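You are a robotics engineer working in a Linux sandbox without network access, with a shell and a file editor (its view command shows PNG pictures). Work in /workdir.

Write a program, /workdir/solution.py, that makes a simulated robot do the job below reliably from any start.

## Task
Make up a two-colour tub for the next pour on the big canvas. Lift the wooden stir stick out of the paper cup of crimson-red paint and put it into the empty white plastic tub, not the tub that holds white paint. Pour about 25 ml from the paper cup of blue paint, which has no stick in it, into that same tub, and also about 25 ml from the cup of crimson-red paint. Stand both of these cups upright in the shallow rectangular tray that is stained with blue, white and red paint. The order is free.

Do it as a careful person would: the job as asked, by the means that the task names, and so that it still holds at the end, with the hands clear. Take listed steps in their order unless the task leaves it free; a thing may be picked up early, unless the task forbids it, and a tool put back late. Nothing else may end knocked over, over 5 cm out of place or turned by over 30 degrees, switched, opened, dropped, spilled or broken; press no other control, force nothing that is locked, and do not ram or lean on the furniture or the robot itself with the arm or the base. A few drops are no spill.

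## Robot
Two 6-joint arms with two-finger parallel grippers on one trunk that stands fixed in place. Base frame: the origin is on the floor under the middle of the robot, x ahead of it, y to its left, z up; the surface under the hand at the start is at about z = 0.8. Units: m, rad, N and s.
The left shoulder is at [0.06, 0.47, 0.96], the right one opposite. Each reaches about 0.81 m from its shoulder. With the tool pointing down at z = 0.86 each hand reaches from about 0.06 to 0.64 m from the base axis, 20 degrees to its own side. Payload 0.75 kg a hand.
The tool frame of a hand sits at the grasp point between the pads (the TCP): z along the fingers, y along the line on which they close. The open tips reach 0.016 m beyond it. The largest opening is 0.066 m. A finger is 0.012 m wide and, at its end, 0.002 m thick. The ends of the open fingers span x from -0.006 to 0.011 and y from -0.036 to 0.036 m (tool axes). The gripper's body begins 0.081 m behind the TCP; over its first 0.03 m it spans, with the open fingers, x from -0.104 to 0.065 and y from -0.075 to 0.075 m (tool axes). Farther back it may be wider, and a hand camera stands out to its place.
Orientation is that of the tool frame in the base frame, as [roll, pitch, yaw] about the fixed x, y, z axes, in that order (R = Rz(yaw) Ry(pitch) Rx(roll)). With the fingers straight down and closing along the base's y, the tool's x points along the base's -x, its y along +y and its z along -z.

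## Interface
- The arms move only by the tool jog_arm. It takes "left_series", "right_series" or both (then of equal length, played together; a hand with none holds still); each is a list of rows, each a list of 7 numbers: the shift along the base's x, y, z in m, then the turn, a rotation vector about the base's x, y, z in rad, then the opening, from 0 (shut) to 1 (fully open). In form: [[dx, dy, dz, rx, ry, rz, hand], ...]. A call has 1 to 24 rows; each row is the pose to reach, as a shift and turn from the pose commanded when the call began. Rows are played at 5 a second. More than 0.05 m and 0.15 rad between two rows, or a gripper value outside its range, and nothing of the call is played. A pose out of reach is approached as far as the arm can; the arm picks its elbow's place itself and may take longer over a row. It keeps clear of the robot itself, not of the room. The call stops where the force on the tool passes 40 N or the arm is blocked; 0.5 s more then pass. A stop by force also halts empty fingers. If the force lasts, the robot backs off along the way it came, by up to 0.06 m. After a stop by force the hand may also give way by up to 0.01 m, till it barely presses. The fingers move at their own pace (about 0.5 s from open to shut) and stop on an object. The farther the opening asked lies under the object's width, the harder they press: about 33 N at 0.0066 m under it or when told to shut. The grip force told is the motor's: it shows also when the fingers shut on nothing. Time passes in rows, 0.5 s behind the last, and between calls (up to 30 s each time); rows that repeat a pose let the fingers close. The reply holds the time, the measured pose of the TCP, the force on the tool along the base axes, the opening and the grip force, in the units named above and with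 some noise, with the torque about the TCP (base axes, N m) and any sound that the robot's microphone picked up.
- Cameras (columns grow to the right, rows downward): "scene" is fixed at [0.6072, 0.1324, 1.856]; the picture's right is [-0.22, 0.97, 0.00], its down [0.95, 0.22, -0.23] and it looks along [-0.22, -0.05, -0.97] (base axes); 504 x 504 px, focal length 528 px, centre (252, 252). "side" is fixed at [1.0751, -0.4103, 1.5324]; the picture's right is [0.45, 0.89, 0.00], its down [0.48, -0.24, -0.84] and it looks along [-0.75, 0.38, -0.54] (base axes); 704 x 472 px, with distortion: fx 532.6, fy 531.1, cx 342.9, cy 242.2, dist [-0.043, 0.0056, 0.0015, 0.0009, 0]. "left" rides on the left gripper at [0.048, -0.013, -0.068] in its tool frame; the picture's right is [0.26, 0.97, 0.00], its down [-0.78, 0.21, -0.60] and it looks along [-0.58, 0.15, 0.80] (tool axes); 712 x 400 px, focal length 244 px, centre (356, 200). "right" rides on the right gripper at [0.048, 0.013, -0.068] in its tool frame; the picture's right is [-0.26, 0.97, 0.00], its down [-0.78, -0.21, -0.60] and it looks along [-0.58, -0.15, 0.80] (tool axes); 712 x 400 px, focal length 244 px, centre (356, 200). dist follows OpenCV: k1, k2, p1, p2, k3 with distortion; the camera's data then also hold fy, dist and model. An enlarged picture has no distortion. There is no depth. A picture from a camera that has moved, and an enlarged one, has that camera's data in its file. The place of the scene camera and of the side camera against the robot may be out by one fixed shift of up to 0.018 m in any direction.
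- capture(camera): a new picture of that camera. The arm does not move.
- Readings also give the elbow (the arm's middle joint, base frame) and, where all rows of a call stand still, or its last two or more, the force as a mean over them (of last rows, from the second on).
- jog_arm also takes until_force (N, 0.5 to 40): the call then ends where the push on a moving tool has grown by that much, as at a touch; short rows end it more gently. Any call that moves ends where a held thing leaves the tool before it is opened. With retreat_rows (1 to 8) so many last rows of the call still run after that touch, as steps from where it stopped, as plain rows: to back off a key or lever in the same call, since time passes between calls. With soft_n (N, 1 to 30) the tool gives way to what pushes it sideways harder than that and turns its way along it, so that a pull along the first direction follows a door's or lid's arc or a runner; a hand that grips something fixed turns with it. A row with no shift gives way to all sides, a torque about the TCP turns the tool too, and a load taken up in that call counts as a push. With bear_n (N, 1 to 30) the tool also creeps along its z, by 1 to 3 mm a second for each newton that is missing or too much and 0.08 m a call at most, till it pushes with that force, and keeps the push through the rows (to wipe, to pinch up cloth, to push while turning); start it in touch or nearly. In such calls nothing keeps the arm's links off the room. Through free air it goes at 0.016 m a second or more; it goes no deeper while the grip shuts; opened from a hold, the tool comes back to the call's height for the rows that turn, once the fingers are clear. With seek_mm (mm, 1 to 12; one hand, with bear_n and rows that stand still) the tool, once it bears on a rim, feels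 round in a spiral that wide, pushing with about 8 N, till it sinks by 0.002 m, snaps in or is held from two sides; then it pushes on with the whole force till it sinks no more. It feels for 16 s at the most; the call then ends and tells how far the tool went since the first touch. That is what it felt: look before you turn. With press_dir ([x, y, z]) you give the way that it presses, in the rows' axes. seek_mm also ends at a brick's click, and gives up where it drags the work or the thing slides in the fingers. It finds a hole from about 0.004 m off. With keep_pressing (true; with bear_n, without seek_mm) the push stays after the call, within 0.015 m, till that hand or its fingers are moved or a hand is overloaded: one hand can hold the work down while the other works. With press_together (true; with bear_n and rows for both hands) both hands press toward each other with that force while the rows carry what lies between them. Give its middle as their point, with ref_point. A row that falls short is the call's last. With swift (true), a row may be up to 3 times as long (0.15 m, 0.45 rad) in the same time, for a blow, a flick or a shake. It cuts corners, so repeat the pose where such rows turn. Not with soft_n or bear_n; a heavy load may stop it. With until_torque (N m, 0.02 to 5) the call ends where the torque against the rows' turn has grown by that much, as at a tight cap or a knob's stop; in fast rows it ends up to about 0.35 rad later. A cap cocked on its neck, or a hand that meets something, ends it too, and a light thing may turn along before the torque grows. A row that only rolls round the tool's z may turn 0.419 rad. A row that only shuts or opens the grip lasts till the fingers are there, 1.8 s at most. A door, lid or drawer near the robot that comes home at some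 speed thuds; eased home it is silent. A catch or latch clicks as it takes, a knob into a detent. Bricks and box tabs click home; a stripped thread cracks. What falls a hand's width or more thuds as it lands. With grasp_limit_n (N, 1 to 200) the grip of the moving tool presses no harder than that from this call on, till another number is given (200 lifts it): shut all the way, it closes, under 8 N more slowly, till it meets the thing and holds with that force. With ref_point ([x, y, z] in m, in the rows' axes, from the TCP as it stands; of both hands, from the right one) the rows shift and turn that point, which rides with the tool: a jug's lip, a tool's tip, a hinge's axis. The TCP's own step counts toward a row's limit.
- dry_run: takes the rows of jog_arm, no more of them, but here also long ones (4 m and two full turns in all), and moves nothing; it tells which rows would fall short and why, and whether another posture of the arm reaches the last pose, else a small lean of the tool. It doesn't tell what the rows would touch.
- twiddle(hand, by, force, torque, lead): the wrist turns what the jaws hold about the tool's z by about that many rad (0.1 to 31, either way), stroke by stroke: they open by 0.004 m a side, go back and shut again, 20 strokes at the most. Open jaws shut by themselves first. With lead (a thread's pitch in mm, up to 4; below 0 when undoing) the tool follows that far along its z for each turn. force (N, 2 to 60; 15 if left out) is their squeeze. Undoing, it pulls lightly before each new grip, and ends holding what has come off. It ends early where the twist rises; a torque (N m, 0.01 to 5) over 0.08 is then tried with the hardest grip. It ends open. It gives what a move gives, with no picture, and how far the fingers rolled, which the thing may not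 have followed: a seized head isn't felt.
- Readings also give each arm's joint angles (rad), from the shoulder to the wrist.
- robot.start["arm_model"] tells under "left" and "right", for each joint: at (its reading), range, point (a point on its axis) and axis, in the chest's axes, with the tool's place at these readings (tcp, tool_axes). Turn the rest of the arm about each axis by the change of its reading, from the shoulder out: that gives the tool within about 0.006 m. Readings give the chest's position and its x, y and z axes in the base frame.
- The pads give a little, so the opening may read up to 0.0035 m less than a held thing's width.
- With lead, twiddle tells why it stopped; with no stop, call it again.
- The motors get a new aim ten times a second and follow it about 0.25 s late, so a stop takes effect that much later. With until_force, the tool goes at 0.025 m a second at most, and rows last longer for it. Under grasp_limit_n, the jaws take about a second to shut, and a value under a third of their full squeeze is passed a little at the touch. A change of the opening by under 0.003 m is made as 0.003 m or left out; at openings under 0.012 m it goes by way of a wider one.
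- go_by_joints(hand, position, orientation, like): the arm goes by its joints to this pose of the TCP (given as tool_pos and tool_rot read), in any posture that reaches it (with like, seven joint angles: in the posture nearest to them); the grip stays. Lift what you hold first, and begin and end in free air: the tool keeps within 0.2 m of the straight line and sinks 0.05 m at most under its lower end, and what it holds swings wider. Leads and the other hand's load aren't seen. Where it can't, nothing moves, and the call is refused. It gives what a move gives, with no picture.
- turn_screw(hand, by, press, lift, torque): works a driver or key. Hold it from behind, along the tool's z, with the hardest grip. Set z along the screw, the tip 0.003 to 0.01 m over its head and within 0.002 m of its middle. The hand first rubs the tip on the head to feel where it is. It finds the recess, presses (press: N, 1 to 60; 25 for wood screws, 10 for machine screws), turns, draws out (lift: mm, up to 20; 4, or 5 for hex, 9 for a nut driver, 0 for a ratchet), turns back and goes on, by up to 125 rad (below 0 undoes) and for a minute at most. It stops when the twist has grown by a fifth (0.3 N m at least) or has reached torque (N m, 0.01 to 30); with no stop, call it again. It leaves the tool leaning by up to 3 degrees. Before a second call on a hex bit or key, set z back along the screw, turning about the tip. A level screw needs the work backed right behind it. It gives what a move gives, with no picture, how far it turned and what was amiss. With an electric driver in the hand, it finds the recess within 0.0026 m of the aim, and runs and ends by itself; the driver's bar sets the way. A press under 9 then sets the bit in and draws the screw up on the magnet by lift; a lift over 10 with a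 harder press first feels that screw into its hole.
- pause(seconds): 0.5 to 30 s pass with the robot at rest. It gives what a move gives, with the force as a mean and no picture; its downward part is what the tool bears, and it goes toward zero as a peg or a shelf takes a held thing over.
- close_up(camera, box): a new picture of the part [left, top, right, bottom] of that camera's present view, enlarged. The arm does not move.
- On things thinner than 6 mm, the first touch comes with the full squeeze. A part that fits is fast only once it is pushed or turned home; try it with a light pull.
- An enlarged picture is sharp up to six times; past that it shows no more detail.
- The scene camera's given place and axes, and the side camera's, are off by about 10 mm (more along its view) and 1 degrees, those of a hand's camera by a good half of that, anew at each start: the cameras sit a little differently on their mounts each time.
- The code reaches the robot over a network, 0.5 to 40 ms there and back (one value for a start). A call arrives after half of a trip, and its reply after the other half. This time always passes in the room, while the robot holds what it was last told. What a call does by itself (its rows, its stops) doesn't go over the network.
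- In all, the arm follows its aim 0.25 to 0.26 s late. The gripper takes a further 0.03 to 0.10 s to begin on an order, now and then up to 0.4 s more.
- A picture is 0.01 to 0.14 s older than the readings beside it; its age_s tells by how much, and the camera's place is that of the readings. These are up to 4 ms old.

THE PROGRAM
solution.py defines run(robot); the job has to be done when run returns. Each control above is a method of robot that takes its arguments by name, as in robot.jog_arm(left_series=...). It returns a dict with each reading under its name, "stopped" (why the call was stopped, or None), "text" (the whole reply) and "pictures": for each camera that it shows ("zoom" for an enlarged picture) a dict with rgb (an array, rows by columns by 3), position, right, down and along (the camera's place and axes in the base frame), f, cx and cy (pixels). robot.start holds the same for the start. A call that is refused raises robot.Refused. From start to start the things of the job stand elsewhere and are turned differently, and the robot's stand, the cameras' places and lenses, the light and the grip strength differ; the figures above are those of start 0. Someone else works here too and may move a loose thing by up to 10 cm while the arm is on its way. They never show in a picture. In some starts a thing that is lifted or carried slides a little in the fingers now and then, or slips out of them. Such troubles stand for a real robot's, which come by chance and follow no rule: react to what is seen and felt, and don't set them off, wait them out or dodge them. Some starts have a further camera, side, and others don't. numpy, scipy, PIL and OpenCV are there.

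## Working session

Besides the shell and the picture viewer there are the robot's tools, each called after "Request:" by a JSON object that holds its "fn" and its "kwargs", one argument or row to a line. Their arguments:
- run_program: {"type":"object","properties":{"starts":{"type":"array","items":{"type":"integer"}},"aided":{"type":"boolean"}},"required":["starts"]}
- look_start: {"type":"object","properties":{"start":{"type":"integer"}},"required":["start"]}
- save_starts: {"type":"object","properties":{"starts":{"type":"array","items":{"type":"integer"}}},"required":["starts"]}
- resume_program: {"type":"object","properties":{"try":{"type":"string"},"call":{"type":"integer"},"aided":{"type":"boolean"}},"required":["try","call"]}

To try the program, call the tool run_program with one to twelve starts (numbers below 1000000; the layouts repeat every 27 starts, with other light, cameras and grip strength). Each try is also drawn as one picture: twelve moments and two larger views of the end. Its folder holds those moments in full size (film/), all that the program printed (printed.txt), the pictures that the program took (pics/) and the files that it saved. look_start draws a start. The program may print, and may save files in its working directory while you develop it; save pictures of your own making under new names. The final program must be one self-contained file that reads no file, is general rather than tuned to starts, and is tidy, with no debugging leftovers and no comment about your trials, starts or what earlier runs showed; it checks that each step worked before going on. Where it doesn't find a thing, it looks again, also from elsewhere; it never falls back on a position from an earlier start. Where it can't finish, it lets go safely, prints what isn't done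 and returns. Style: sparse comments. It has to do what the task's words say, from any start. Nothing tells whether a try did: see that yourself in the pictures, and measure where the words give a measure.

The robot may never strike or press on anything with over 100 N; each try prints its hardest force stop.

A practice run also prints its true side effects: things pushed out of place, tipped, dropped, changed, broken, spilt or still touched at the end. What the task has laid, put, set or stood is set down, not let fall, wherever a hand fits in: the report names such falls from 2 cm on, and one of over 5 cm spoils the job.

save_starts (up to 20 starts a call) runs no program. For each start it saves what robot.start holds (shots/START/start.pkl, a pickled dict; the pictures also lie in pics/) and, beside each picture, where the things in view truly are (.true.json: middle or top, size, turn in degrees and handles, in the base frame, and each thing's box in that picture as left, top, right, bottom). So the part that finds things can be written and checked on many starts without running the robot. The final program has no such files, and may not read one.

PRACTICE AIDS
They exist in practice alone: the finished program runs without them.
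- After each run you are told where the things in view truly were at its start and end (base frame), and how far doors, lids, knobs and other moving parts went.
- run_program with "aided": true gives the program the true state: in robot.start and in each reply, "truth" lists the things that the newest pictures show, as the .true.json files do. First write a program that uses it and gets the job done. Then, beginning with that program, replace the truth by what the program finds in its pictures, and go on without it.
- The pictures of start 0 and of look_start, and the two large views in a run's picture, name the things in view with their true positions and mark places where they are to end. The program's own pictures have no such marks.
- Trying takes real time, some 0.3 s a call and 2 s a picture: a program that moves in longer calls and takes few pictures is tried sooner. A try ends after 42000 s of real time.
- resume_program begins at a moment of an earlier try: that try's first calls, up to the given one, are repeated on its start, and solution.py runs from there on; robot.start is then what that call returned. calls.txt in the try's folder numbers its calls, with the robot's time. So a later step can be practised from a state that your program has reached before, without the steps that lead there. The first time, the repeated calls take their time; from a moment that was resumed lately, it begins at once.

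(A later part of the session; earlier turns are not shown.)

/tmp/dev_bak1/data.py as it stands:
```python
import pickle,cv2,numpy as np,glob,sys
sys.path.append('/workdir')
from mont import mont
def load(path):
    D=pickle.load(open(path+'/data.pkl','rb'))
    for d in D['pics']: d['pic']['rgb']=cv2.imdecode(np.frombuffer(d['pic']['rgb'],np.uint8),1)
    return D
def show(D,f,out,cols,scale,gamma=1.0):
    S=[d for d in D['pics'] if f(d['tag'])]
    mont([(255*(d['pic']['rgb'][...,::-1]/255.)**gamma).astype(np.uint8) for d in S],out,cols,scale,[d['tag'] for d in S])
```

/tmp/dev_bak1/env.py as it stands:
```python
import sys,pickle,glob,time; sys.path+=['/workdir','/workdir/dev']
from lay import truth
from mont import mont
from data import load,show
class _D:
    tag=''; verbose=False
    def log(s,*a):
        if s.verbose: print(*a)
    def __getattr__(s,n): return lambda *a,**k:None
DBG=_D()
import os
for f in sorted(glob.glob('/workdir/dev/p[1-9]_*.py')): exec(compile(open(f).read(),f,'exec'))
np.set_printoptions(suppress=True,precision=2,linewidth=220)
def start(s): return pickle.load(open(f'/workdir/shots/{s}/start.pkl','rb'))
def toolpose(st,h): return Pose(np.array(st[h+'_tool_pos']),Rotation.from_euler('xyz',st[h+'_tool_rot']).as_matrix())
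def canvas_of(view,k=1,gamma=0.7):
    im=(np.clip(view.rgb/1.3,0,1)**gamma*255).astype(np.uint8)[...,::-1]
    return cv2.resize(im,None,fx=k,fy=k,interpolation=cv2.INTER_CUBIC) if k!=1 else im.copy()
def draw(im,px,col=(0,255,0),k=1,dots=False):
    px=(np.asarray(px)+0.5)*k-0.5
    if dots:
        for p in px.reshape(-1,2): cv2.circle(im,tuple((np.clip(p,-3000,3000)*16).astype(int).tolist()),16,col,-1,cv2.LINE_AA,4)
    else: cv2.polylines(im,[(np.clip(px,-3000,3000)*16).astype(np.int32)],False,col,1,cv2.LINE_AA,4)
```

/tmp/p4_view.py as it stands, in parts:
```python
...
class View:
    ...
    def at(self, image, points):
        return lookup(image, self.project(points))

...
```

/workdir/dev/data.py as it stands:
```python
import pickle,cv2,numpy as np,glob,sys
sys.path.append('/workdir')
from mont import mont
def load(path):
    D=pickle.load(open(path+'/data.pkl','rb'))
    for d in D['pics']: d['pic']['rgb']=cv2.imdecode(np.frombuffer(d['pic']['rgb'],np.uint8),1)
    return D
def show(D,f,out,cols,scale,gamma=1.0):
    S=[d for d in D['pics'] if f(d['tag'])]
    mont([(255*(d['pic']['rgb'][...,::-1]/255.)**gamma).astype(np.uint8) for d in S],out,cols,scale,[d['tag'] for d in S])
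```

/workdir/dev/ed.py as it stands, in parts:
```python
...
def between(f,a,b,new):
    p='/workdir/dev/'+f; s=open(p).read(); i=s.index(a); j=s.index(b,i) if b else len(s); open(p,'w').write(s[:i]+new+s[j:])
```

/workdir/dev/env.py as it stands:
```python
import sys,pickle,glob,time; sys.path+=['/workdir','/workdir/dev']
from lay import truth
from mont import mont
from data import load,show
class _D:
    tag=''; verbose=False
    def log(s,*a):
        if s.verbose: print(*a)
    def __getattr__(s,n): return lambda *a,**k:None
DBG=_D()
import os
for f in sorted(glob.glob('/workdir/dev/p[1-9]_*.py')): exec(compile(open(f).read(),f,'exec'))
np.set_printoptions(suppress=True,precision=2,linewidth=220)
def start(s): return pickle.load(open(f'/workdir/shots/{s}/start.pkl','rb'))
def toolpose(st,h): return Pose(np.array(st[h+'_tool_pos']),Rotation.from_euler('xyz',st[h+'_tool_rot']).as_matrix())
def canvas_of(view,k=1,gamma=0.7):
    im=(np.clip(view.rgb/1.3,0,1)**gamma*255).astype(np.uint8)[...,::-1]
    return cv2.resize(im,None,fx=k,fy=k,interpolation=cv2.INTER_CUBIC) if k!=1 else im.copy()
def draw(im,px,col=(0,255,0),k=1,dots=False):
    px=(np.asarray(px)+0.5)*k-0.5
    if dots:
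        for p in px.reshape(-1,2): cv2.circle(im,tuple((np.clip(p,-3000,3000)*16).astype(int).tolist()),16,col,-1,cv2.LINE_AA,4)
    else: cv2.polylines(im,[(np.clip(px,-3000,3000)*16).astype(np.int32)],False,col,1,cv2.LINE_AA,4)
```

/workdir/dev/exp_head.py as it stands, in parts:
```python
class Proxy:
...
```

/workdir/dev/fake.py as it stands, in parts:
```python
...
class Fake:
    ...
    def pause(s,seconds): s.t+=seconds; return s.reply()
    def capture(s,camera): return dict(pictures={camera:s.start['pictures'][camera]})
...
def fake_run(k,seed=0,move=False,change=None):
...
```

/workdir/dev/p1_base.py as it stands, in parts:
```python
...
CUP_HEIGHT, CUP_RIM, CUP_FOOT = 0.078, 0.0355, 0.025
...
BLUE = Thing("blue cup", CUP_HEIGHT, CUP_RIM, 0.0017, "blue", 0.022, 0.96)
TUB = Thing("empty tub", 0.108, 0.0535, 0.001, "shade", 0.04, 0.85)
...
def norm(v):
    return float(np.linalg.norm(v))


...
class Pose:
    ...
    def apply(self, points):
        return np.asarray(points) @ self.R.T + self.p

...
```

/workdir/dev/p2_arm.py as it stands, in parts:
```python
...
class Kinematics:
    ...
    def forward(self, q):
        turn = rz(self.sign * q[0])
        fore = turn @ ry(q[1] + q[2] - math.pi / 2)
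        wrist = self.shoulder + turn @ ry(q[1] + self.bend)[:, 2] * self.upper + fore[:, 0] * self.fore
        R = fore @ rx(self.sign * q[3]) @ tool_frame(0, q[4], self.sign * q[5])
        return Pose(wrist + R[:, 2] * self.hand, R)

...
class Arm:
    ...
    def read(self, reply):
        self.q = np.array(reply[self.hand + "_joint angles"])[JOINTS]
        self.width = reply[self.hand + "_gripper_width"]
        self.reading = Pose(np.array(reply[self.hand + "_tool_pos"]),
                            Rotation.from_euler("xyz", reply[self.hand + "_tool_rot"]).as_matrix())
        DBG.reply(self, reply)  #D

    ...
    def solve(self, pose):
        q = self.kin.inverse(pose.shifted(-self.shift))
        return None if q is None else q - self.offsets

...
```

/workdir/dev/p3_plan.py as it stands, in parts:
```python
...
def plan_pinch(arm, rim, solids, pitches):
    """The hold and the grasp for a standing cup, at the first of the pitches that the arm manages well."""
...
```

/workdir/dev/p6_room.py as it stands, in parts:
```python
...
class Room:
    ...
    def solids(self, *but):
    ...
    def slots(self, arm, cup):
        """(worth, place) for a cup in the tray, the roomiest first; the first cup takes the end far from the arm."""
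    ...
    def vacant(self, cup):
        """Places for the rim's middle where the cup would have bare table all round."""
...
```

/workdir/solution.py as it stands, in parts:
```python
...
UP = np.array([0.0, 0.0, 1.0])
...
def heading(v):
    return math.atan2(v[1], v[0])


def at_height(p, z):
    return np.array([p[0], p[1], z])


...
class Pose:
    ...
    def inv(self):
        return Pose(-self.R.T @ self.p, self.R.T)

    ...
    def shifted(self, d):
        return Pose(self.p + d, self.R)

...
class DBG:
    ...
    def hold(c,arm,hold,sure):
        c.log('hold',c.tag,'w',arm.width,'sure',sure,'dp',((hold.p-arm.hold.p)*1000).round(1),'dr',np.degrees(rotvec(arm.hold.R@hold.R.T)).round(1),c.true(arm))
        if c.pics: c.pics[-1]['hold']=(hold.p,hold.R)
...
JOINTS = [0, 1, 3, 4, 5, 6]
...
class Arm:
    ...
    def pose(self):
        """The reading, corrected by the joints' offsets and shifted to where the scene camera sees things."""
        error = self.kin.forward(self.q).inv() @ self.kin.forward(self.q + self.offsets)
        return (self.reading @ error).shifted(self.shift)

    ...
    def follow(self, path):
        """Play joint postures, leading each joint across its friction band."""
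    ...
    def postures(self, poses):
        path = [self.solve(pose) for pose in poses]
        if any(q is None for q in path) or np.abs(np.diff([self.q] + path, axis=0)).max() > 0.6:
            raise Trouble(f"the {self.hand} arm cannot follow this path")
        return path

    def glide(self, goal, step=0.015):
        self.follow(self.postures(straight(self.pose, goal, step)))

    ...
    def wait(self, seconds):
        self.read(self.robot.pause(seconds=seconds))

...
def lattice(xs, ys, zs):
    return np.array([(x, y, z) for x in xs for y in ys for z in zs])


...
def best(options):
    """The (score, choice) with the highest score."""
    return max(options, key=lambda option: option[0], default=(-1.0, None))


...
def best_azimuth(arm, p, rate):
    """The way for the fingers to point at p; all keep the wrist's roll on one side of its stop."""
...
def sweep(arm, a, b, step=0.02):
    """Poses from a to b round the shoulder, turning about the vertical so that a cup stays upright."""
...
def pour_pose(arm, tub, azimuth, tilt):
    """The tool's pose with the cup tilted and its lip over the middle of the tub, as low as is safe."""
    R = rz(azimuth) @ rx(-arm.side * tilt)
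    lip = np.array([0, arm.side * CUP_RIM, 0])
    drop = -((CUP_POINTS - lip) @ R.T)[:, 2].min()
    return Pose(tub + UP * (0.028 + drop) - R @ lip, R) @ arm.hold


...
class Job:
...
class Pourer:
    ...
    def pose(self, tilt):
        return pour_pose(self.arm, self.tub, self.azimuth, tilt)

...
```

```bash
cd /workdir; cat > dev/a.py <<'E'
import sys; sys.path.insert(0,'dev')
from fake import *
import env
class Stop(Exception): pass
def relay(self,cup):
    if cup is not BLUE: return old(self,cup)
    room=self.room; rim,solids=room.at[cup].p,room.solids(cup)
    P=builtins.print
    P('rim',rim,'tub',room.at[TUB].p,'shift',self.arm.shift)
    for arm in self.arms:
        P(arm.hand,[(p,round(plan_pinch(arm,rim,solids,[p])[0],2)) for p in (76,72,70,66,62,56,50,45,40)])
    for place in [*room.vacant(cup),*(s for w,s in room.slots(self.arm,cup) if w>.415)]:
        if norm(place-rim)<.35 and norm(place-self.arm.shoulder)<.78:
            P(place[:2].round(3),'L',[round(plan_pinch(self.arm,place,solids,[p])[0],2) for p in (72,66,56,45)],'R',[round(plan_pinch(self.arms[1],place,solids,[p])[0],2) for p in (66,56,45)])
    raise Stop
import builtins
old=Job.relay; Job.relay=relay
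try: fake_run(25,12)
except Stop: pass
E
OMP_NUM_THREADS=1 python dev/a.py | awk 'NR<4 || NR%3==0' | head -70
```

```text
rim [ 0.46 -0.08  0.88] tub [0.36 0.06 0.91] shift [ 0.   -0.01  0.  ]
left [(76, np.float64(-1.0)), (72, np.float64(-1.0)), (70, np.float64(-1.0)), (66, np.float64(-0.04)), (62, np.float64(-0.24)), (56, np.float64(-0.49)), (50, np.float64(-0.48)), (45, np.float64(-0.43)), (40, np.float64(-0.46))]
right [(76, np.float64(1.0)), (72, np.float64(1.0)), (70, np.float64(1.0)), (66, np.float64(1.0)), (62, np.float64(0.99)), (56, np.float64(0.98)), (50, np.float64(0.98)), (45, np.float64(0.98)), (40, np.float64(0.98))]
[ 0.33 -0.15] L [np.float64(-1.0), np.float64(0.51), np.float64(0.68), np.float64(0.31)] R [np.float64(0.97), np.float64(0.97), np.float64(0.98)]
[0.34 0.18] L [np.float64(0.97), np.float64(0.97), np.float64(0.97), np.float64(0.98)] R [np.float64(-1.0), np.float64(-1.0), np.float64(-0.93)]
[0.34 0.23] L [np.float64(0.97), np.float64(0.97), np.float64(0.97), np.float64(0.98)] R [np.float64(-1.0), np.float64(-1.0), np.float64(-1.0)]
[0.36 0.2 ] L [np.float64(0.97), np.float64(0.97), np.float64(0.97), np.float64(0.98)] R [np.float64(-1.0), np.float64(-1.0), np.float64(-1.0)]
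[0.36 0.24] L [np.float64(0.97), np.float64(0.97), np.float64(0.97), np.float64(0.98)] R [np.float64(-1.0), np.float64(-1.0), np.float64(-1.0)]
[0.38 0.2 ] L [np.float64(0.97), np.float64(0.97), np.float64(0.97), np.float64(0.98)] R [np.float64(-1.0), np.float64(-1.0), np.float64(-1.0)]
[0.38 0.24] L [np.float64(0.97), np.float64(0.97), np.float64(0.97), np.float64(0.98)] R [np.float64(-1.0), np.float64(-1.0), np.float64(-1.0)]
[0.39 0.18] L [np.float64(0.98), np.float64(0.97), np.float64(0.97), np.float64(0.98)] R [np.float64(-1.0), np.float64(-1.0), np.float64(-1.0)]
[0.39 0.23] L [np.float64(0.97), np.float64(0.97), np.float64(0.97), np.float64(0.98)] R [np.float64(-1.0), np.float64(-1.0), np.float64(-1.0)]
[ 0.41 -0.06] L [np.float64(-0.32), np.float64(-0.61), np.float64(-1.0), np.float64(-1.01)] R [np.float64(1.0), np.float64(0.98), np.float64(0.98)]
[ 0.42 -0.07] L [np.float64(-0.32), np.float64(-0.48), np.float64(-0.52), np.float64(-0.79)] R [np.float64(1.0), np.float64(0.98), np.float64(0.98)]
[ 0.43 -0.17] L [np.float64(-1.0), np.float64(-1.0), np.float64(-1.0), np.float64(-0.3)] R [np.float64(0.98), np.float64(0.98), np.float64(0.98)]
[ 0.43 -0.12] L [np.float64(-1.0), np.float64(-1.0), np.float64(-0.06), np.float64(-0.02)] R [np.float64(0.99), np.float64(0.98), np.float64(0.98)]
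[ 0.43 -0.07] L [np.float64(-0.24), np.float64(-0.4), np.float64(-0.49), np.float64(-0.78)] R [np.float64(1.0), np.float64(0.98), np.float64(0.98)]
[ 0.45 -0.21] L [np.float64(-1.0), np.float64(-1.0), np.float64(-1.0), np.float64(-1.0)] R [np.float64(0.98), np.float64(0.97), np.float64(0.98)]
[ 0.45 -0.17] L [np.float64(-1.0), np.float64(-1.0), np.float64(-1.0), np.float64(-0.07)] R [np.float64(0.98), np.float64(0.98), np.float64(0.98)]
[ 0.45 -0.12] L [np.float64(-1.0), np.float64(-1.0), np.float64(-0.21), np.float64(0.11)] R [np.float64(0.99), np.float64(0.98), np.float64(0.98)]
[ 0.45 -0.07] L [np.float64(-0.33), np.float64(-0.32), np.float64(-0.49), np.float64(-0.78)] R [np.float64(1.0), np.float64(0.98), np.float64(0.98)]
[ 0.45 -0.03] L [np.float64(-0.32), np.float64(-0.52), np.float64(-0.61), np.float64(-0.63)] R [np.float64(0.97), np.float64(0.98), np.float64(0.98)]
[ 0.47 -0.17] L [np.float64(-1.0), np.float64(-1.0), np.float64(-1.0), np.float64(-1.0)] R [np.float64(0.98), np.float64(0.98), np.float64(0.98)]
[ 0.47 -0.12] L [np.float64(-1.0), np.float64(-1.0), np.float64(-0.49), np.float64(0.11)] R [np.float64(1.0), np.float64(0.98), np.float64(0.98)]
[ 0.47 -0.07] L [np.float64(-1.0), np.float64(-0.28), np.float64(-0.39), np.float64(-0.56)] R [np.float64(1.0), np.float64(0.98), np.float64(0.98)]
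[ 0.47 -0.03] L [np.float64(-0.32), np.float64(-0.34), np.float64(-0.17), np.float64(-0.15)] R [np.float64(0.98), np.float64(0.99), np.float64(0.99)]
[ 0.48 -0.18] L [np.float64(-1.0), np.float64(-1.0), np.float64(-1.0), np.float64(-1.0)] R [np.float64(0.99), np.float64(0.98), np.float64(0.98)]
[ 0.48 -0.14] L [np.float64(-1.0), np.float64(-1.0), np.float64(-1.0), np.float64(-0.25)] R [np.float64(1.0), np.float64(0.98), np.float64(0.98)]
[ 0.48 -0.09] L [np.float64(-1.0), np.float64(-1.0), np.float64(0.3), np.float64(0.02)] R [np.float64(1.0), np.float64(0.98), np.float64(0.98)]
[ 0.48 -0.04] L [np.float64(-0.22), np.float64(-0.39), np.float64(-0.48), np.float64(0.15)] R [np.float64(1.0), np.float64(0.99), np.float64(0.98)]
[ 0.49 -0.18] L [np.float64(-1.0), np.float64(-1.0), np.float64(-1.0), np.float64(-1.0)] R [np.float64(0.99), np.float64(0.98), np.float64(0.98)]
[ 0.49 -0.14] L [np.float64(-1.0), np.float64(-1.0), np.float64(-1.0), np.float64(-0.47)] R [np.float64(1.0), np.float64(0.98), np.float64(0.98)]
[ 0.49 -0.09] L [np.float64(-1.0), np.float64(-1.0), np.float64(0.29), np.float64(0.12)] R [np.float64(1.0), np.float64(0.99), np.float64(0.98)]
[ 0.49 -0.04] L [np.float64(-1.0), np.float64(-0.23), np.float64(-0.32), np.float64(-0.08)] R [np.float64(1.0), np.float64(0.99), np.float64(0.99)]
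[ 0.51 -0.17] L [np.float64(-1.0), np.float64(-1.0), np.float64(-1.0), np.float64(-1.0)] R [np.float64(1.0), np.float64(0.98), np.float64(0.98)]
[ 0.51 -0.12] L [np.float64(-1.0), np.float64(-1.0), np.float64(-1.0), np.float64(-0.32)] R [np.float64(1.0), np.float64(0.99), np.float64(0.98)]
[ 0.51 -0.07] L [np.float64(-1.0), np.float64(-1.0), np.float64(0.34), np.float64(0.13)] R [np.float64(1.0), np.float64(0.99), np.float64(0.98)]
[ 0.51 -0.03] L [np.float64(-1.0), np.float64(-0.15), np.float64(0.2), np.float64(0.48)] R [np.float64(0.9), np.float64(1.0), np.float64(0.99)]
[ 0.53 -0.15] L [np.float64(-1.0), np.float64(-1.0), np.float64(-1.0), np.float64(-1.0)] R [np.float64(1.0), np.float64(0.98), np.float64(0.98)]
[ 0.53 -0.1 ] L [np.float64(-1.0), np.float64(-1.0), np.float64(-1.0), np.float64(0.32)] R [np.float64(1.0), np.float64(0.99), np.float64(0.98)]
[ 0.53 -0.06] L [np.float64(-1.0), np.float64(-1.0), np.float64(0.47), np.float64(0.14)] R [np.float64(1.0), np.float64(1.0), np.float64(0.99)]
[ 0.53 -0.01] L [np.float64(-1.0), np.float64(0.23), np.float64(0.39), np.float64(0.55)] R [np.float64(0.57), np.float64(0.99), np.float64(0.99)]
[ 0.54 -0.12] L [np.float64(-1.0), np.float64(-1.0), np.float64(-1.0), np.float64(-1.0)] R [np.float64(1.0), np.float64(0.99), np.float64(0.98)]
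[ 0.54 -0.07] L [np.float64(-1.0), np.float64(-1.0), np.float64(-1.0), np.float64(0.46)] R [np.float64(1.0), np.float64(1.0), np.float64(0.99)]
[ 0.54 -0.03] L [np.float64(-1.0), np.float64(-1.0), np.float64(0.6), np.float64(0.5)] R [np.float64(0.57), np.float64(1.0), np.float64(0.99)]
[ 0.56 -0.12] L [np.float64(-1.0), np.float64(-1.0), np.float64(-1.0), np.float64(-1.0)] R [np.float64(1.0), np.float64(0.99), np.float64(0.99)]
[ 0.56 -0.07] L [np.float64(-1.0), np.float64(-1.0), np.float64(-1.0), np.float64(0.48)] R [np.float64(0.86), np.float64(1.0), np.float64(0.99)]
[ 0.56 -0.03] L [np.float64(-1.0), np.float64(-1.0), np.float64(0.53), np.float64(0.58)] R [np.float64(0.36), np.float64(0.86), np.float64(0.99)]
[0.5  0.09] L [np.float64(0.95), np.float64(0.96), np.float64(0.96), np.float64(0.97)] R [np.float64(-1.0), np.float64(-1.0), np.float64(-0.65)]
[0.51 0.1 ] L [np.float64(0.96), np.float64(0.97), np.float64(0.97), np.float64(0.97)] R [np.float64(-1.0), np.float64(-1.0), np.float64(-1.0)]
[0.5 0.1] L [np.float64(0.95), np.float64(0.96), np.float64(0.97), np.float64(0.97)] R [np.float64(-1.0), np.float64(-1.0), np.float64(-0.65)]
[0.53 0.1 ] L [np.float64(0.97), np.float64(0.97), np.float64(0.98), np.float64(0.98)] R [np.float64(-1.0), np.float64(-1.0), np.float64(-1.0)]
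[0.49 0.09] L [np.float64(0.9), np.float64(0.95), np.float64(0.95), np.float64(0.95)] R [np.float64(-1.0), np.float64(-1.0), np.float64(-0.32)]
[0.49 0.1 ] L [np.float64(0.95), np.float64(0.96), np.float64(0.96), np.float64(0.97)] R [np.float64(-1.0), np.float64(-1.0), np.float64(-1.0)]
[0.51 0.1 ] L [np.float64(0.96), np.float64(0.97), np.float64(0.97), np.float64(0.98)] R [np.float64(-1.0), np.float64(-1.0), np.float64(-1.0)]
[0.5 0.1] L [np.float64(0.95), np.float64(0.96), np.float64(0.97), np.float64(0.97)] R [np.float64(-1.0), np.float64(-1.0), np.float64(-1.0)]
[0.52 0.18] L [np.float64(1.0), np.float64(1.0), np.float64(0.98), np.float64(0.98)] R [np.float64(-1.0), np.float64(-1.0), np.float64(-1.0)]
[0.51 0.18] L [np.float64(1.0), np.float64(1.0), np.float64(0.98), np.float64(0.98)] R [np.float64(-1.0), np.float64(-1.0), np.float64(-1.0)]
[0.49 0.11] L [np.float64(0.95), np.float64(0.96), np.float64(0.97), np.float64(0.97)] R [np.float64(-1.0), np.float64(-1.0), np.float64(-1.0)]
[0.51 0.17] L [np.float64(0.99), np.float64(0.99), np.float64(0.98), np.float64(0.98)] R [np.float64(-1.0), np.float64(-1.0), np.float64(-1.0)]
[0.5  0.07] L [np.float64(0.8), np.float64(0.95), np.float64(0.95), np.float64(0.96)] R [np.float64(-1.0), np.float64(-1.0), np.float64(0.05)]
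[0.52 0.17] L [np.float64(1.0), np.float64(1.0), np.float64(0.98), np.float64(0.98)] R [np.float64(-1.0), np.float64(-1.0), np.float64(-1.0)]
[0.53 0.07] L [np.float64(0.86), np.float64(0.92), np.float64(0.97), np.float64(0.97)] R [np.float64(-1.0), np.float64(-1.0), np.float64(-0.42)]
```

```bash
cd /workdir; cat > dev/a.py <<'E'
import sys; sys.path.insert(0,'dev')
from ed import *
import os; os.chdir('dev')
between('p7_job.py','    def relay(self, cup):','        places.sort(key=lambda option: -option[0])','''    def relay(self, cup):
        """Set a cup down where the pouring arm can take it with steep fingers, or at least steeper than here."""
        room, pouring = self.room, self.arm
        rim, solids = room.at[cup].p, room.solids(cup)
        pitches = [pitch for pitch in (72, 56, 45) if plan_pinch(pouring, rim, solids, [pitch])[0] < 0.3]
        places = []
        for place in [*room.vacant(cup), *(slot for worth, slot in room.slots(pouring, cup) if worth > 0.415)]:
            if norm(place - pouring.shoulder) < 0.74 and 0.02 < norm(place - rim) < 0.35:
                for pitch in pitches:
                    ease = plan_pinch(pouring, place, solids, [pitch])[0]
                    if ease > 0.3:
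                        places.append((min(ease, 0.6) - 0.035 * (72 - pitch) - 0.5 * norm(place - rim), place))
                        break
''')
E
cat dev/ed.py; python dev/a.py; sed -n '/def relay/,/def take_for/p' dev/p7_job.py
```

```text
def sub(f,a,b):
    p='/workdir/dev/'+f; s=open(p).read(); assert s.count(a)==1,(f,s.count(a),a); open(p,'w').write(s.replace(a,b))
def between(f,a,b,new):
    p='/workdir/dev/'+f; s=open(p).read(); i=s.index(a); j=s.index(b,i) if b else len(s); open(p,'w').write(s[:i]+new+s[j:])
    def relay(self, cup):
        """Set a cup down where the pouring arm can take it with steep fingers, or at least steeper than here."""
        room, pouring = self.room, self.arm
        rim, solids = room.at[cup].p, room.solids(cup)
        pitches = [pitch for pitch in (72, 56, 45) if plan_pinch(pouring, rim, solids, [pitch])[0] < 0.3]
        places = []
        for place in [*room.vacant(cup), *(slot for worth, slot in room.slots(pouring, cup) if worth > 0.415)]:
            if norm(place - pouring.shoulder) < 0.74 and 0.02 < norm(place - rim) < 0.35:
                for pitch in pitches:
                    ease = plan_pinch(pouring, place, solids, [pitch])[0]
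                    if ease > 0.3:
                        places.append((min(ease, 0.6) - 0.035 * (72 - pitch) - 0.5 * norm(place - rim), place))
                        break
        places.sort(key=lambda option: -option[0])
        self.stand(self.take_for(cup, places), cup, places)

    def take_for(self, cup, places):
```

```bash
cd /workdir; (OMP_NUM_THREADS=1 timeout 550 python dev/fake.py "[5,26,24,19,1,21,25,6,17]" "[12,13,14,15]" > /tmp/f1.txt 2>&1 &  OMP_NUM_THREADS=1 timeout 550 python dev/fake.py "[5,26,24,19,1,21,25,6,17]" "[16,17,18,19]" > /tmp/f2.txt 2>&1; wait); cat /tmp/f1.txt /tmp/f2.txt | grep -v " 0 \[\]" | cut -c1-220; cat /tmp/f1.txt /tmp/f2.txt | wc -l;  cat /tmp/f1.txt /tmp/f2.txt | awk '{print $1,$7}' | sort -n | uniq -c | tr '\n' ';'
```

```text
26 16 t420 cpu9 Done. relays 2 gap (0.015, 'empty tub/lifted') (0.099, 'blue stir stick/stick over')  1 ['the tub is out of reach']
26 17 t416 cpu8 Done. relays 2 gap (0.018, 'blue cup/near') (0.099, 'blue stir stick/stick over')  1 ['the crimson cup does not sit well in the fingers']
6 19 t443 cpu16 Done. relays 4 gap (0.019, 'crimson cup/near') (0.094, 'blue stir stick/near')  1 ['the blue cup does not sit well in the fingers']
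72
      6 1 2;      2 1 3;      8 5 3;      4 6 2;      3 6 3;      1 6 4;      2 17 0;      5 17 2;      1 17 3;      5 19 2;      2 19 3;      1 19 4;      4 21 2;      4 21 3;      8 24 3;      5 25 2;      3 25 3;      6 26 2;      1 26 3;      1 26 4;
```

```bash
cd /workdir; ls runs | tr '\n' ' '; echo; grep -h TROUBLE runs/02[3-8]_*/log.txt | sed 's/.*TROUBLE //' | cut -c1-80 | sort | uniq -c | sort -rn; grep -l MOVED runs/*/log.txt | wc -l; grep MOVED runs/02[3-8]_*/log.txt | cut -c1-200 | head -20; cat runs/028_*160/printed.txt | head; ls runs/028_*160
```

```text
003_start0 004_start0 005_start0 005_start2 005_start7 006_start0 006_start2 007_start0 007_start4 008_start0 008_start4 009_start4 010_start1 010_start3 010_start5 010_start6 011_start0 011_start5 012_start0 012_start26 012_start3 012_start5 013_start0 013_start10 013_start11 013_start12 013_start13 013_start5 013_start8 013_start9 014_start8 015_start8 016_start12 017_start12 018_start12 019_start12 020_start12 021_start12 022_start12 023_start1 023_start10 023_start12 023_start2 023_start6 023_start8 024_start14 024_start15 024_start16 024_start22 024_start39 024_start8 025_start1 025_start17 025_start18 025_start19 025_start20 025_start21 026_start17 026_start18 026_start20 027_start20 027_start23 027_start24 028_start111 028_start113 028_start127 028_start134 028_start149 028_start160 
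     14 the hand camera does not show what the scene camera shows
     14 the blue cup is out of reach
     11 the hand camera cannot see the empty tub
      4 the right arm was stopped: stopped in row 2 (right hand): the force on the tool 
      3 there is no room to set the blue cup down
      3 the blue cup does not sit well in the fingers
      2 the left arm cannot follow this path
      2 cannot see how the crimson cup sits in the hand
      1 the tub is out of reach
      1 the left arm was stopped: stopped in row 3 (left hand): the force on the tool pa
      1 the left arm was stopped: stopped in row 2 (left hand): the force on the tool pa
      1 the crimson cup does not sit well in the fingers
      1 cannot see how the blue cup sits in the hand
12
runs/023_start2/log.txt:  91.6 MOVED used mixing tub [0.383, 0.083, 0.854] 80.0 -> [0.375, 0.094, 0.858] 79.0 6 stick over
runs/025_start1/log.txt:  80.4 MOVED used mixing tub [0.365, 0.123, 0.854] 67.0 -> [0.381, 0.115, 0.854] 71.0 0 stick over
runs/025_start1/log.txt: 388.9 MOVED blue stir stick [0.39, -0.146, 0.801] 93.0 -> [0.399, -0.149, 0.801] 92.0 5 stand
runs/025_start18/log.txt: 717.9 MOVED magenta paint cup [0.703, 0.219, 0.839] 84.0 -> [0.712, 0.212, 0.842] 79.0 8 near
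runs/025_start18/log.txt: 801.9 MOVED magenta paint cup [0.715, 0.21, 0.839] 80.0 -> [0.707, 0.213, 0.841] 80.0 5 spot empty tub
runs/025_start18/log.txt: 978.8 MOVED magenta paint cup [0.709, 0.213, 0.839] 81.0 -> [0.716, 0.209, 0.841] 81.0 4 near
runs/025_start18/log.txt:1105.3 MOVED magenta paint cup [0.713, 0.21, 0.839] 80.0 -> [0.721, 0.204, 0.842] 78.0 7 near
runs/025_start18/log.txt:1238.9 MOVED magenta paint cup [0.719, 0.205, 0.839] 79.0 -> [0.726, 0.199, 0.841] 76.0 6 near
runs/025_start18/log.txt:1369.6 MOVED magenta paint cup [0.722, 0.2, 0.839] 77.0 -> [0.73, 0.194, 0.842] 75.0 6 near
runs/025_start20/log.txt:  80.4 MOVED used mixing tub [0.341, 0.32, 0.854] -177.0 -> [0.357, 0.316, 0.854] -176.0 0 stick over
runs/025_start21/log.txt: 336.1 MOVED magenta paint cup [0.691, 0.228, 0.839] 90.0 -> [0.697, 0.224, 0.843] 83.0 11 near
runs/027_start20/log.txt: 370.2 MOVED magenta paint cup [0.691, 0.279, 0.839] 90.0 -> [0.697, 0.272, 0.844] 77.0 15 near
blue cup: 22.0 ml poured
crimson cup: 26.0 ml poured
Done.
calls.txt
data.pkl
film
film.png
log.txt
pics
printed.txt
solution.py
```

```bash
cd /workdir; for r in runs/028_*; do echo $r; grep -E "poured|paint \[|drain \[|pool" $r/log.txt | cut -c1-110 | awk '{$1=$1};1' | grep -v pool | tr '\n' ';' | sed 's/crimson cup/R/g;s/blue cup/B/g' | cut -c1-900; echo; done; cat dev/x_spill.py | head -60
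```

```text
runs/028_start111
207.1 poured B 0.0;212.1 paint [ 21.772 21.611 -88.231 52.808] 72.124 0.429;218.8 paint [ 45.36 45.253 -92.995 54.311] 66.78 0.466;223.5 drain [ 62.507 62.435 -90.569];269.5 poured B 16.67;277.7 drain [ 65.139 65.177 -89.872];320.9 poured B 24.025;392.6 poured R 0.0;397.7 paint [ 21.772 21.661 -87.927 52.595] 72.883 0.236;404.5 paint [ 45.146 44.803 -93.401 53.553] 69.47 0.341;408.8 drain [ 61.638 62.104 -90.284];451.4 poured R 20.774;459.5 drain [ 62.966 63.257 -89.884];501.4 poured R 20.379;509.4 drain [ 64.416 64.404 -90.053];552.5 poured R 26.464;

runs/028_start113
338.1 poured B 0.0;343.2 paint [ 21.772 21.758 -86.808 54.083] 67.589 0.404;350.1 paint [ 46.635 46.37 -90.654 55.176] 63.732 0.367;354.6 drain [ 63.516 63.403 -89.93 ];398.1 poured B 20.023;406.2 drain [ 65.15 65.324 -89.8 ];448.8 poured B 20.367;458.0 drain [ 66.673 66.99 -89.931];501.9 poured B 23.66;622.2 poured R 0.0;627.3 paint [ 21.772 21.992 -80.269 43.131] 103.153 0.375;633.1 paint [ 35.682 36.181 -78.999 43.981] 100.702 0.339;637.5 drain [ 52.487 52.303 -90.178];678.9 poured R 19.482;685.5 drain [ 54.084 53.956 -89.888];727.3 poured R 21.746;

runs/028_start127
246.8 poured B 0.0;251.9 paint [ 21.772 21.656 -78.936 52.789] 72.191 0.357;258.5 paint [ 45.341 45.413 -92.655 53.582] 69.368 0.392;263.8 drain [ 61.671 62.321 -90.607];306.3 poured B 16.823;314.5 drain [ 64.206 64.376 -89.856];357.4 poured B 24.301;479.8 poured R 0.0;484.8 paint [ 21.772 21.753 -82.862 51.587] 76.452 0.517;491.6 paint [ 44.138 43.966 -90.049 52.245] 74.124 0.536;496.0 drain [ 60.178 60.133 -90.721];538.6 poured R 19.573;545.9 drain [ 61.821 61.939 -90.226];587.9 poured R 24.548;

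runs/028_start134

runs/028_start149
146.1 poured B 0.0;151.2 paint [ 21.772 21.484 -79.657 56.541] 58.992 0.178;158.2 paint [ 49.092 48.569 -88.94 58.218] 53.308 0.383;162.8 drain [ 67.212 67.097 -89.811];206.1 poured B 21.112;214.5 drain [ 68.641 68.674 -89.744];258.4 poured B 20.153;267.0 drain [ 70.412 70.489 -89.943];310.5 poured B 26.584;385.5 poured R 0.0;390.6 paint [ 21.772 21.681 -91.025 52.595] 72.881 0.358;397.3 paint [ 45.147 44.923 -91.103 53.186] 70.779 0.425;401.8 drain [ 61.222 61.354 -90.185];445.2 poured R 18.42;452.4 drain [ 63.253 63.198 -89.7 ];496.1 poured R 18.779;504.1 drain [ 65.175 65.355 -89.808];548.8 poured R 20.353;557.0 drain [ 66.619 66.539 -89.819];599.2 poured R 20.378;607.6 drain [ 68.055 67.897 -89.909];649.8 poured R 29.357;

runs/028_start160
276.9 poured B 0.0;282.0 paint [ 21.772 21.502 -86.644 53.011] 71.401 0.522;288.6 paint [ 45.562 45.135 -88.904 54.178] 67.253 0.494;292.9 drain [ 62.353 62.425 -90.266];335.2 poured B 13.638;343.5 drain [ 65.891 65.913 -89.766];387.1 poured B 21.971;514.2 poured R 0.0;519.3 paint [ 21.772 21.813 -94.5 53.405] 69.998 0.227;526.0 paint [ 45.957 46.011 -90.939 55.067] 64.116 0.407;530.6 drain [ 63.387 63.422 -89.908];574.0 poured R 17.038;582.2 drain [ 65.961 66.151 -90.19 ];624.8 poured R 25.961;


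def run(robot):
    job=Job(robot); job.advance(); arm=job.arm; room=job.room; cup=BLUE
    arm.park(); room.survey(job.arms)
    try:
        score,(hold,az)=plan_pinch(arm,room.at[cup].p,room.solids(cup),POUR_PITCHES)
        job.pick(arm,cup,hold,az)
        tray=room.at[TRAY].p
        opts=[]
        for p in lattice((.36,.40,.44),np.arange(0.0,.4,.04),[.89]):
            if norm((p-room.at[TUB].p)[:2])>.125 and norm((p-tray)[:2])>.13:
                s,a=plan_pour(arm,p,room.solids(cup)); opts.append((min(s,.7)-norm(p-room.at[TUB].p),(p,a)))
        s,(p,a)=best(opts); p=at_height(p,.908)
        pr=Pourer(job,arm,p,a); DBG.tag='pour blue cup'
        job.carry(arm,pr.pose(0).shifted(UP*.02)); job.carry(arm,pr.pose(0))
        left=pr.measure(); poured=-FILM
        for k in range(3):
            total=left+poured; left=pr.drain(total-DOSE); poured=total-left; print('own %.1f left %.1f'%(poured,left))
            if poured>ENOUGH: break
        pr.tilt_to(0); arm.wait(30); print('again %.1f'%pr.measure(left))
    finally: DBG.save(robot)
```

```bash
cd /workdir; cat dev/exp.sh dev/exp_head.py; for s in 113 160; do grep -nE "close_up|capture|pause" runs/028_start$s/calls.txt | awk '{print $1,$2,$3,$4,$5}' | sed -n 1,3p; grep -E "poured" runs/028_start$s/log.txt; done; head -3 runs/028_start113/calls.txt | cut -c1-200
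```

```text
cd /workdir; cat dev/p1_base.py dev/dbg.py dev/p[2-9]_*.py dev/exp_head.py dev/x.py > solution.py; python -m py_compile solution.py

class Proxy:
    def __init__(s,robot,old): s.r=robot; s.start={**old,**{k:v for k,v in robot.start.items() if k!='pictures'}}
    def __getattr__(s,n): return getattr(s.r,n)
def resumed(robot,run):
    D=pickle.load(open('/workdir/runs/'+run+'/data.pkl','rb')); R=Proxy(robot,D['start']); R.start.update({k:v for k,v in robot.pause(seconds=.5).items() if k!='pictures'})
    job=Job(R); d=[d for d in D['pics'] if d.get('hand')=='left'][-1]; arm=job.arm=job.arms[0]
    arm.mount=Pose(*d['mnt']); arm.twist=d['twist']; job.room.stick_in=TUB; job.room.survey()
    job.room.shift[:2]=np.mean([np.array(DBG.truth[DBG.NAMES[t.name]]['centre'][:2])-job.room.at[t].p[:2] for t in STANDING],0); job.room.survey()
    return job,arm
def state(arm,cup):
    t=[t for t in arm.robot.capture(camera='left')['truth'] if t['name']==DBG.NAMES[cup.name]][0]
    return '%d:%.1f/%d/%d'%(round((t['centre'][2]-.839)*1000),arm.width*1000,round((arm.pose.p[2]-t['centre'][2])*1000),t['tilt'])
2:2 4.7 s capture 
4:4 9.8 s capture 
5:5 10.1 s capture 
 338.1 poured blue cup 0.0
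 398.1 poured blue cup 20.023
 448.8 poured blue cup 20.367
 501.9 poured blue cup 23.66
 622.2 poured crimson cup 0.0
 678.9 poured crimson cup 19.482
 727.3 poured crimson cup 21.746
3:3 7.0 s capture 
5:5 12.8 s capture 
6:6 13.1 s capture 
 276.9 poured blue cup 0.0
 335.2 poured blue cup 13.638
 387.1 poured blue cup 21.971
 514.2 poured crimson cup 0.0
 574.0 poured crimson cup 17.038
 624.8 poured crimson cup 25.961
1 4.6 s jog_arm
2 4.7 s capture
3 9.8 s jog_arm
```

```bash
cd /workdir; cat > dev/x.py <<'E'

def run(robot):
    import glob
    t=robot.start['t']; q=np.array(robot.start['left_joint angles'])[JOINTS]
    opts=[]
    for f in ('028_start113','028_start160','028_start149','028_start111','028_start127'):
        D=pickle.load(open('/workdir/runs/'+f+'/data.pkl','rb'))
        for d in D['pics']:
            if d.get('hand')=='left' and d['tag']=='gauge': opts.append((abs(d['t']-t)+100*norm(d['q']-q),f,d,D['start']))
    _,f,d,old=min(opts,key=lambda o:o[0]); print(f,d['t'],t,d['load'])
    R=Proxy(robot,old); R.start.update({k:v for k,v in robot.pause(seconds=.5).items() if k!='pictures'})
    arm=Arm(R,'left'); arm.opening=0; arm.mount=Pose(*d['mnt']); arm.offsets,arm.shift=d['offsets'],d['shift']
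    arm.load=BLUE; arm.hold=Pose(*d['hold0'])
    cup=arm.pose@arm.hold.inv(); tub=at_height(cup.p,.908); az0=heading(cup.R[:,0])
    opts=[]
    for p in lattice((.36,.40),np.arange(0.22,.42,.04),[.93]):
        if norm((p-tub)[:2])>.15:
            s,a=best_azimuth(arm,p,lambda a:min(arm.ease(pour_pose(arm,p,a,t)) for t in np.radians([0,30,60,90,118])))
            opts.append((min(s,.4)-.3*norm(p-tub),(p,a)))
    s,(p,a)=best(opts); print(s,p,a)
    arm.glide(arm.pose.shifted(UP*.02))
    arm.follow(arm.postures(sweep(arm,arm.pose,pour_pose(arm,p,a,0))))
    arm.follow(arm.postures([pour_pose(arm,p,a,t) for t in np.radians(np.arange(0,119,2))]))
    for _ in range(3): arm.wait(30)
    robot.capture(camera='left')
E
bash dev/exp.sh
grep -nE " (33[5-9]|34[01]|49[89]|50[0-3])\.. s" runs/028_start113/calls.txt | cut -d: -f2 | tr '\n' ';'; echo;  grep -nE " (27[4-9]|38[4-9]|51[2-6]|62[2-6])\.. s" runs/028_start160/calls.txt | cut -d: -f2| tr '\n' ';'
```

```text
152 338.1 s jog_arm;153 340.6 s jog_arm;202 501.9 s jog_arm;
127 276.9 s jog_arm;128 279.4 s jog_arm;161 387.1 s jog_arm;227 514.2 s jog_arm;228 516.8 s jog_arm;261 624.8 s jog_arm;
```

Request:
{"fn": "resume_program", "kwargs": {
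  "try": "028_start160",
  "call": 127
}}

```text
start 160: the program crashed; ended at 282 s after 3 calls; force stops 0; side effects: blue cup is still touched; picture: runs/029_start160/film.png
truly, at the start (base frame, m): magenta stir stick middle [0.675, 0.238, 0.867], turned 148.0 degrees; used mixing tub middle [0.369, 0.076, 0.854], turned 4.0 degrees; blue paint cup middle [0.465, -0.067, 0.839], turned -4.0 degrees; drip tray middle [0.52, 0.15, 0.811], turned 90.0 degrees; magenta paint cup middle [0.693, 0.227, 0.839], turned 90.0 degrees; blue stir stick middle [0.39, -0.15, 0.801], turned 90.0 degrees
truly, at the end (base frame, m): magenta stir stick middle [0.36, 0.08, 0.861], turned 135.0 degrees; used mixing tub middle [0.369, 0.076, 0.854], turned 4.0 degrees; blue paint cup middle [0.309, 0.219, 0.991], turned 12.0 degrees; drip tray middle [0.52, 0.15, 0.811], turned 90.0 degrees; magenta paint cup middle [0.693, 0.227, 0.839], turned 90.0 degrees; airbrush trigger middle [0.512, 0.315, 0.811], slid to -0.0 (shut 0.0, open 0.003); airbrush middle [0.522, 0.342, 0.808], turned 179.0 degrees; white paint tub middle [0.43, -0.45, 0.854], turned 90.0 degrees; white paint bottle cap middle [0.368, -0.87, 0.951], turned 130.0 degrees; upturned paper cup middle [0.654, 0.122, 0.839], turned -50.0 degrees; blue stir stick middle [0.39, -0.15, 0.801], turned 90.0 degrees
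truly, parts that move: airbrush trigger slides from 0 (shut) to 3 (open) mm: -0 at the start, -0 to -0 on the way, -0 at the end
028_start160 272.3 276.9 blue cup
-1.0535572960820117 [0.36 0.22 0.93] -1.1527726613616864
Traceback (most recent call last):
  File "solution.py", line 1910, in run
    arm.follow(arm.postures([pour_pose(arm,p,a,t) for t in np.radians(np.arange(0,119,2))]))
               ~~~~~~~~~~~~^^^^^^^^^^^^^^^^^^^^^^^^^^^^^^^^^^^^^^^^^^^^^^^^^^^^^^^^^^^^^^^^
  File "solution.py", line 326, in postures
    raise Trouble(f"the {self.hand} arm cannot follow this path")
<run_path>.Trouble: the left arm cannot follow this path
```

```bash
cd /workdir; python - <<'E'
s=open('dev/x.py').read()
s=s.replace("[0,30,60,90,118]","[0,30,60,80]").replace("np.arange(0,119,2))]))","""np.arange(0,81,2))]))
    P=pour_pose(arm,p,a,1.4); q0=arm.solve(P); lip=np.array([0,CUP_RIM,0]); C0=P@arm.hold.inv()
    def res(q):
        C=arm.kin.forward(q+arm.offsets).shifted(arm.shift)@arm.hold.inv()
        return np.concatenate([(C.apply(lip)-C0.apply(lip)-UP*.01)*30,(C.R.T@UP-[0,-math.sin(2.05),math.cos(2.05)])*5,(q-q0)*.1])
    q=least_squares(res,q0,bounds=(arm.kin.low+.08,arm.kin.high-.08)).x; print(q0,q,res(q)[:6])
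    arm.follow([q0+(q-q0)*s for s in np.linspace(0,1,30)[1:]]); print('tilt',np.degrees(math.acos((arm.pose@arm.hold.inv()).R[2,2])))""")
open('dev/x.py','w').write(s)
E
cat > dev/a.py <<'E'
import sys; sys.path.insert(0,'dev')
from env import *
import pickle
np.set_printoptions(precision=2,suppress=True)
for f in ('028_start160','028_start113'):
  D=pickle.load(open('runs/'+f+'/data.pkl','rb'))
  for d in [d for d in D['pics'] if d['tag']=='gauge'][::3]:
    class R: start=D['start']
    arm=Arm(R,'left'); arm.offsets,arm.shift=d['offsets'],d['shift']; arm.hold=Pose(*d['hold0'])
    cup=Pose(d['p'],d['R'])@arm.hold.inv(); tub=at_height(cup.p,.908); opts=[]
    for p in lattice((.36,.40),np.arange(0.22,.42,.04),[.93]):
        if norm((p-tub)[:2])>.15:
            s,a=best_azimuth(arm,p,lambda a:min(arm.ease(pour_pose(arm,p,a,t)) for t in np.radians([0,30,60,80])))
            opts.append((min(s,.4)-.3*norm(p-tub),(p,a)))
    s,(p,a)=best(opts); print(s,p,a,tub)
    P=pour_pose(arm,p,a,1.4); q0=arm.solve(P); lip=np.array([0,CUP_RIM,0]); C0=P@arm.hold.inv(); print(C0.R.T@UP)
    def res(q):
        C=arm.kin.forward(q+arm.offsets).shifted(arm.shift)@arm.hold.inv()
        return np.concatenate([(C.apply(lip)-C0.apply(lip)-UP*.01)*30,(C.R.T@UP-[0,-math.sin(2.05),math.cos(2.05)])*5,(q-q0)*.1])
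    q=least_squares(res,q0,bounds=(arm.kin.low+.08,arm.kin.high-.08)).x; print(q0,q,res(q)[:6])
E
python dev/a.py; bash dev/exp.sh
```

```text
0.08503586059196971 [0.36 0.34 0.93] -0.8559152085575208 [0.45 0.11 0.91]
[-0.   -0.99  0.17]
[-0.03  0.3   1.87  0.88  2.05  2.25] [-0.24  0.39  2.29  1.47  2.12  2.13] [ 0. -0. -0. -0. -0.  0.]
0.35263261096330584 [0.4  0.26 0.93] -1.0064441858339328 [0.45 0.11 0.91]
[ 0.   -0.99  0.17]
[0.18 0.44 1.64 1.01 1.98 2.38] [0.06 0.56 1.89 1.55 2.12 2.43] [ 0. -0. -0. -0. -0.  0.]
0.3491841361380987 [0.4  0.3  0.93] -0.9612407106150167 [0.4  0.13 0.91]
[ 0.   -0.99  0.17]
[0.12 0.43 1.63 1.05 1.91 2.4 ] [0.03 0.6  1.75 1.54 2.12 2.53] [-0.  0. -0.  0. -0.  0.]
0.3489025184651813 [0.4  0.3  0.93] -0.9612407106150167 [0.4  0.13 0.91]
[ 0.   -0.99  0.17]
[0.14 0.44 1.61 1.02 1.93 2.4 ] [0.03 0.6  1.77 1.54 2.12 2.5 ] [-0.  0. -0. -0. -0.  0.]
0.20300206143928556 [0.4  0.34 0.93] -0.8681730155197096 [0.4  0.14 0.91]
[ 0.   -0.99  0.17]
[0.06 0.44 1.55 0.92 2.03 2.37] [-0.11  0.55  1.84  1.47  2.12  2.37] [ 0. -0. -0. -0. -0.  0.]
```

Request:
{"fn": "resume_program", "kwargs": {
  "try": "028_start160",
  "call": 127
}}

```text
start 160: the program ran to its end; ended at 391 s after 11 calls; force stops 0; side effects: blue cup tipped; spilled 71 ml or g; blue cup is still touched; something was spilt; picture: runs/030_start160/film.png
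truly, at the start (base frame, m): magenta stir stick middle [0.675, 0.238, 0.867], turned 148.0 degrees; used mixing tub middle [0.369, 0.076, 0.854], turned 4.0 degrees; blue paint cup middle [0.465, -0.067, 0.839], turned -4.0 degrees; drip tray middle [0.52, 0.15, 0.811], turned 90.0 degrees; magenta paint cup middle [0.693, 0.227, 0.839], turned 90.0 degrees; blue stir stick middle [0.39, -0.15, 0.801], turned 90.0 degrees
truly, at the end (base frame, m): magenta stir stick middle [0.36, 0.08, 0.861], turned 135.0 degrees; used mixing tub middle [0.369, 0.076, 0.854], turned 4.0 degrees; blue paint cup middle [0.337, 0.331, 1.02], turned -80.0 degrees; drip tray middle [0.52, 0.15, 0.811], turned 90.0 degrees; magenta paint cup middle [0.693, 0.227, 0.839], turned 90.0 degrees; airbrush middle [0.522, 0.342, 0.808], turned 179.0 degrees; airbrush trigger middle [0.512, 0.315, 0.811], slid to -0.0 (shut 0.0, open 0.003); white paint tub middle [0.43, -0.45, 0.854], turned 90.0 degrees; white paint bottle cap middle [0.368, -0.87, 0.951], turned 130.0 degrees; upturned paper cup middle [0.654, 0.122, 0.839], turned -50.0 degrees
truly, parts that move: airbrush trigger slides from 0 (shut) to 3 (open) mm: -0 at the start, -0 to -0 on the way, -0 at the end
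028_start160 272.3 276.9 blue cup
0.07218856068767555 [0.36 0.34 0.93] -0.8559152085575208
[-0.02643241  0.30116458  1.86764662  0.87854368  2.04863029  2.25040539] [-0.24156632  0.38793174  2.28766848  1.46747992  2.11911     2.13148042] [ 0.00040655 -0.00042106 -0.00022481 -0.00098118 -0.00144367  0.00278077]
tilt 117.2446581834858
```

Request:
{"fn": "resume_program", "kwargs": {
  "try": "028_start160",
  "call": 161
}}

```text
start 160: the program ran to its end; ended at 501 s after 11 calls; force stops 0; side effects: blue cup tipped; spilled 36 ml or g; blue cup is still touched; something was spilt; picture: runs/031_start160/film.png
truly, at the start (base frame, m): magenta stir stick middle [0.675, 0.238, 0.867], turned 148.0 degrees; used mixing tub middle [0.369, 0.076, 0.854], turned 4.0 degrees; blue paint cup middle [0.465, -0.067, 0.839], turned -4.0 degrees; drip tray middle [0.52, 0.15, 0.811], turned 90.0 degrees; magenta paint cup middle [0.693, 0.227, 0.839], turned 90.0 degrees; blue stir stick middle [0.39, -0.15, 0.801], turned 90.0 degrees
truly, at the end (base frame, m): magenta stir stick middle [0.36, 0.08, 0.861], turned 135.0 degrees; used mixing tub middle [0.369, 0.076, 0.854], turned 4.0 degrees; blue paint cup middle [0.337, 0.294, 1.02], turned -87.0 degrees; drip tray middle [0.52, 0.15, 0.811], turned 90.0 degrees; magenta paint cup middle [0.693, 0.227, 0.839], turned 90.0 degrees; airbrush trigger middle [0.512, 0.315, 0.811], slid to -0.0 (shut 0.0, open 0.003); airbrush middle [0.522, 0.342, 0.808], turned 179.0 degrees; white paint tub middle [0.43, -0.45, 0.854], turned 90.0 degrees; white paint bottle cap middle [0.368, -0.87, 0.951], turned 130.0 degrees; upturned paper cup middle [0.654, 0.122, 0.839], turned -50.0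 degrees
truly, parts that move: airbrush trigger slides from 0 (shut) to 3 (open) mm: -0 at the start, -0 to -0 on the way, -0 at the end
028_start160 382.4 387.1 blue cup
0.08107877448247007 [0.36 0.3  0.93] -0.967103828469394
[0.09755747 0.3429002  1.80161761 0.911064   2.04910565 2.28598692] [-0.09435069  0.42503304  2.20970924  1.50055036  2.11911     2.18655726] [ 0.00035529 -0.00042165 -0.00018042 -0.00094588 -0.0013431   0.00258692]
tilt 117.22812274233448
```

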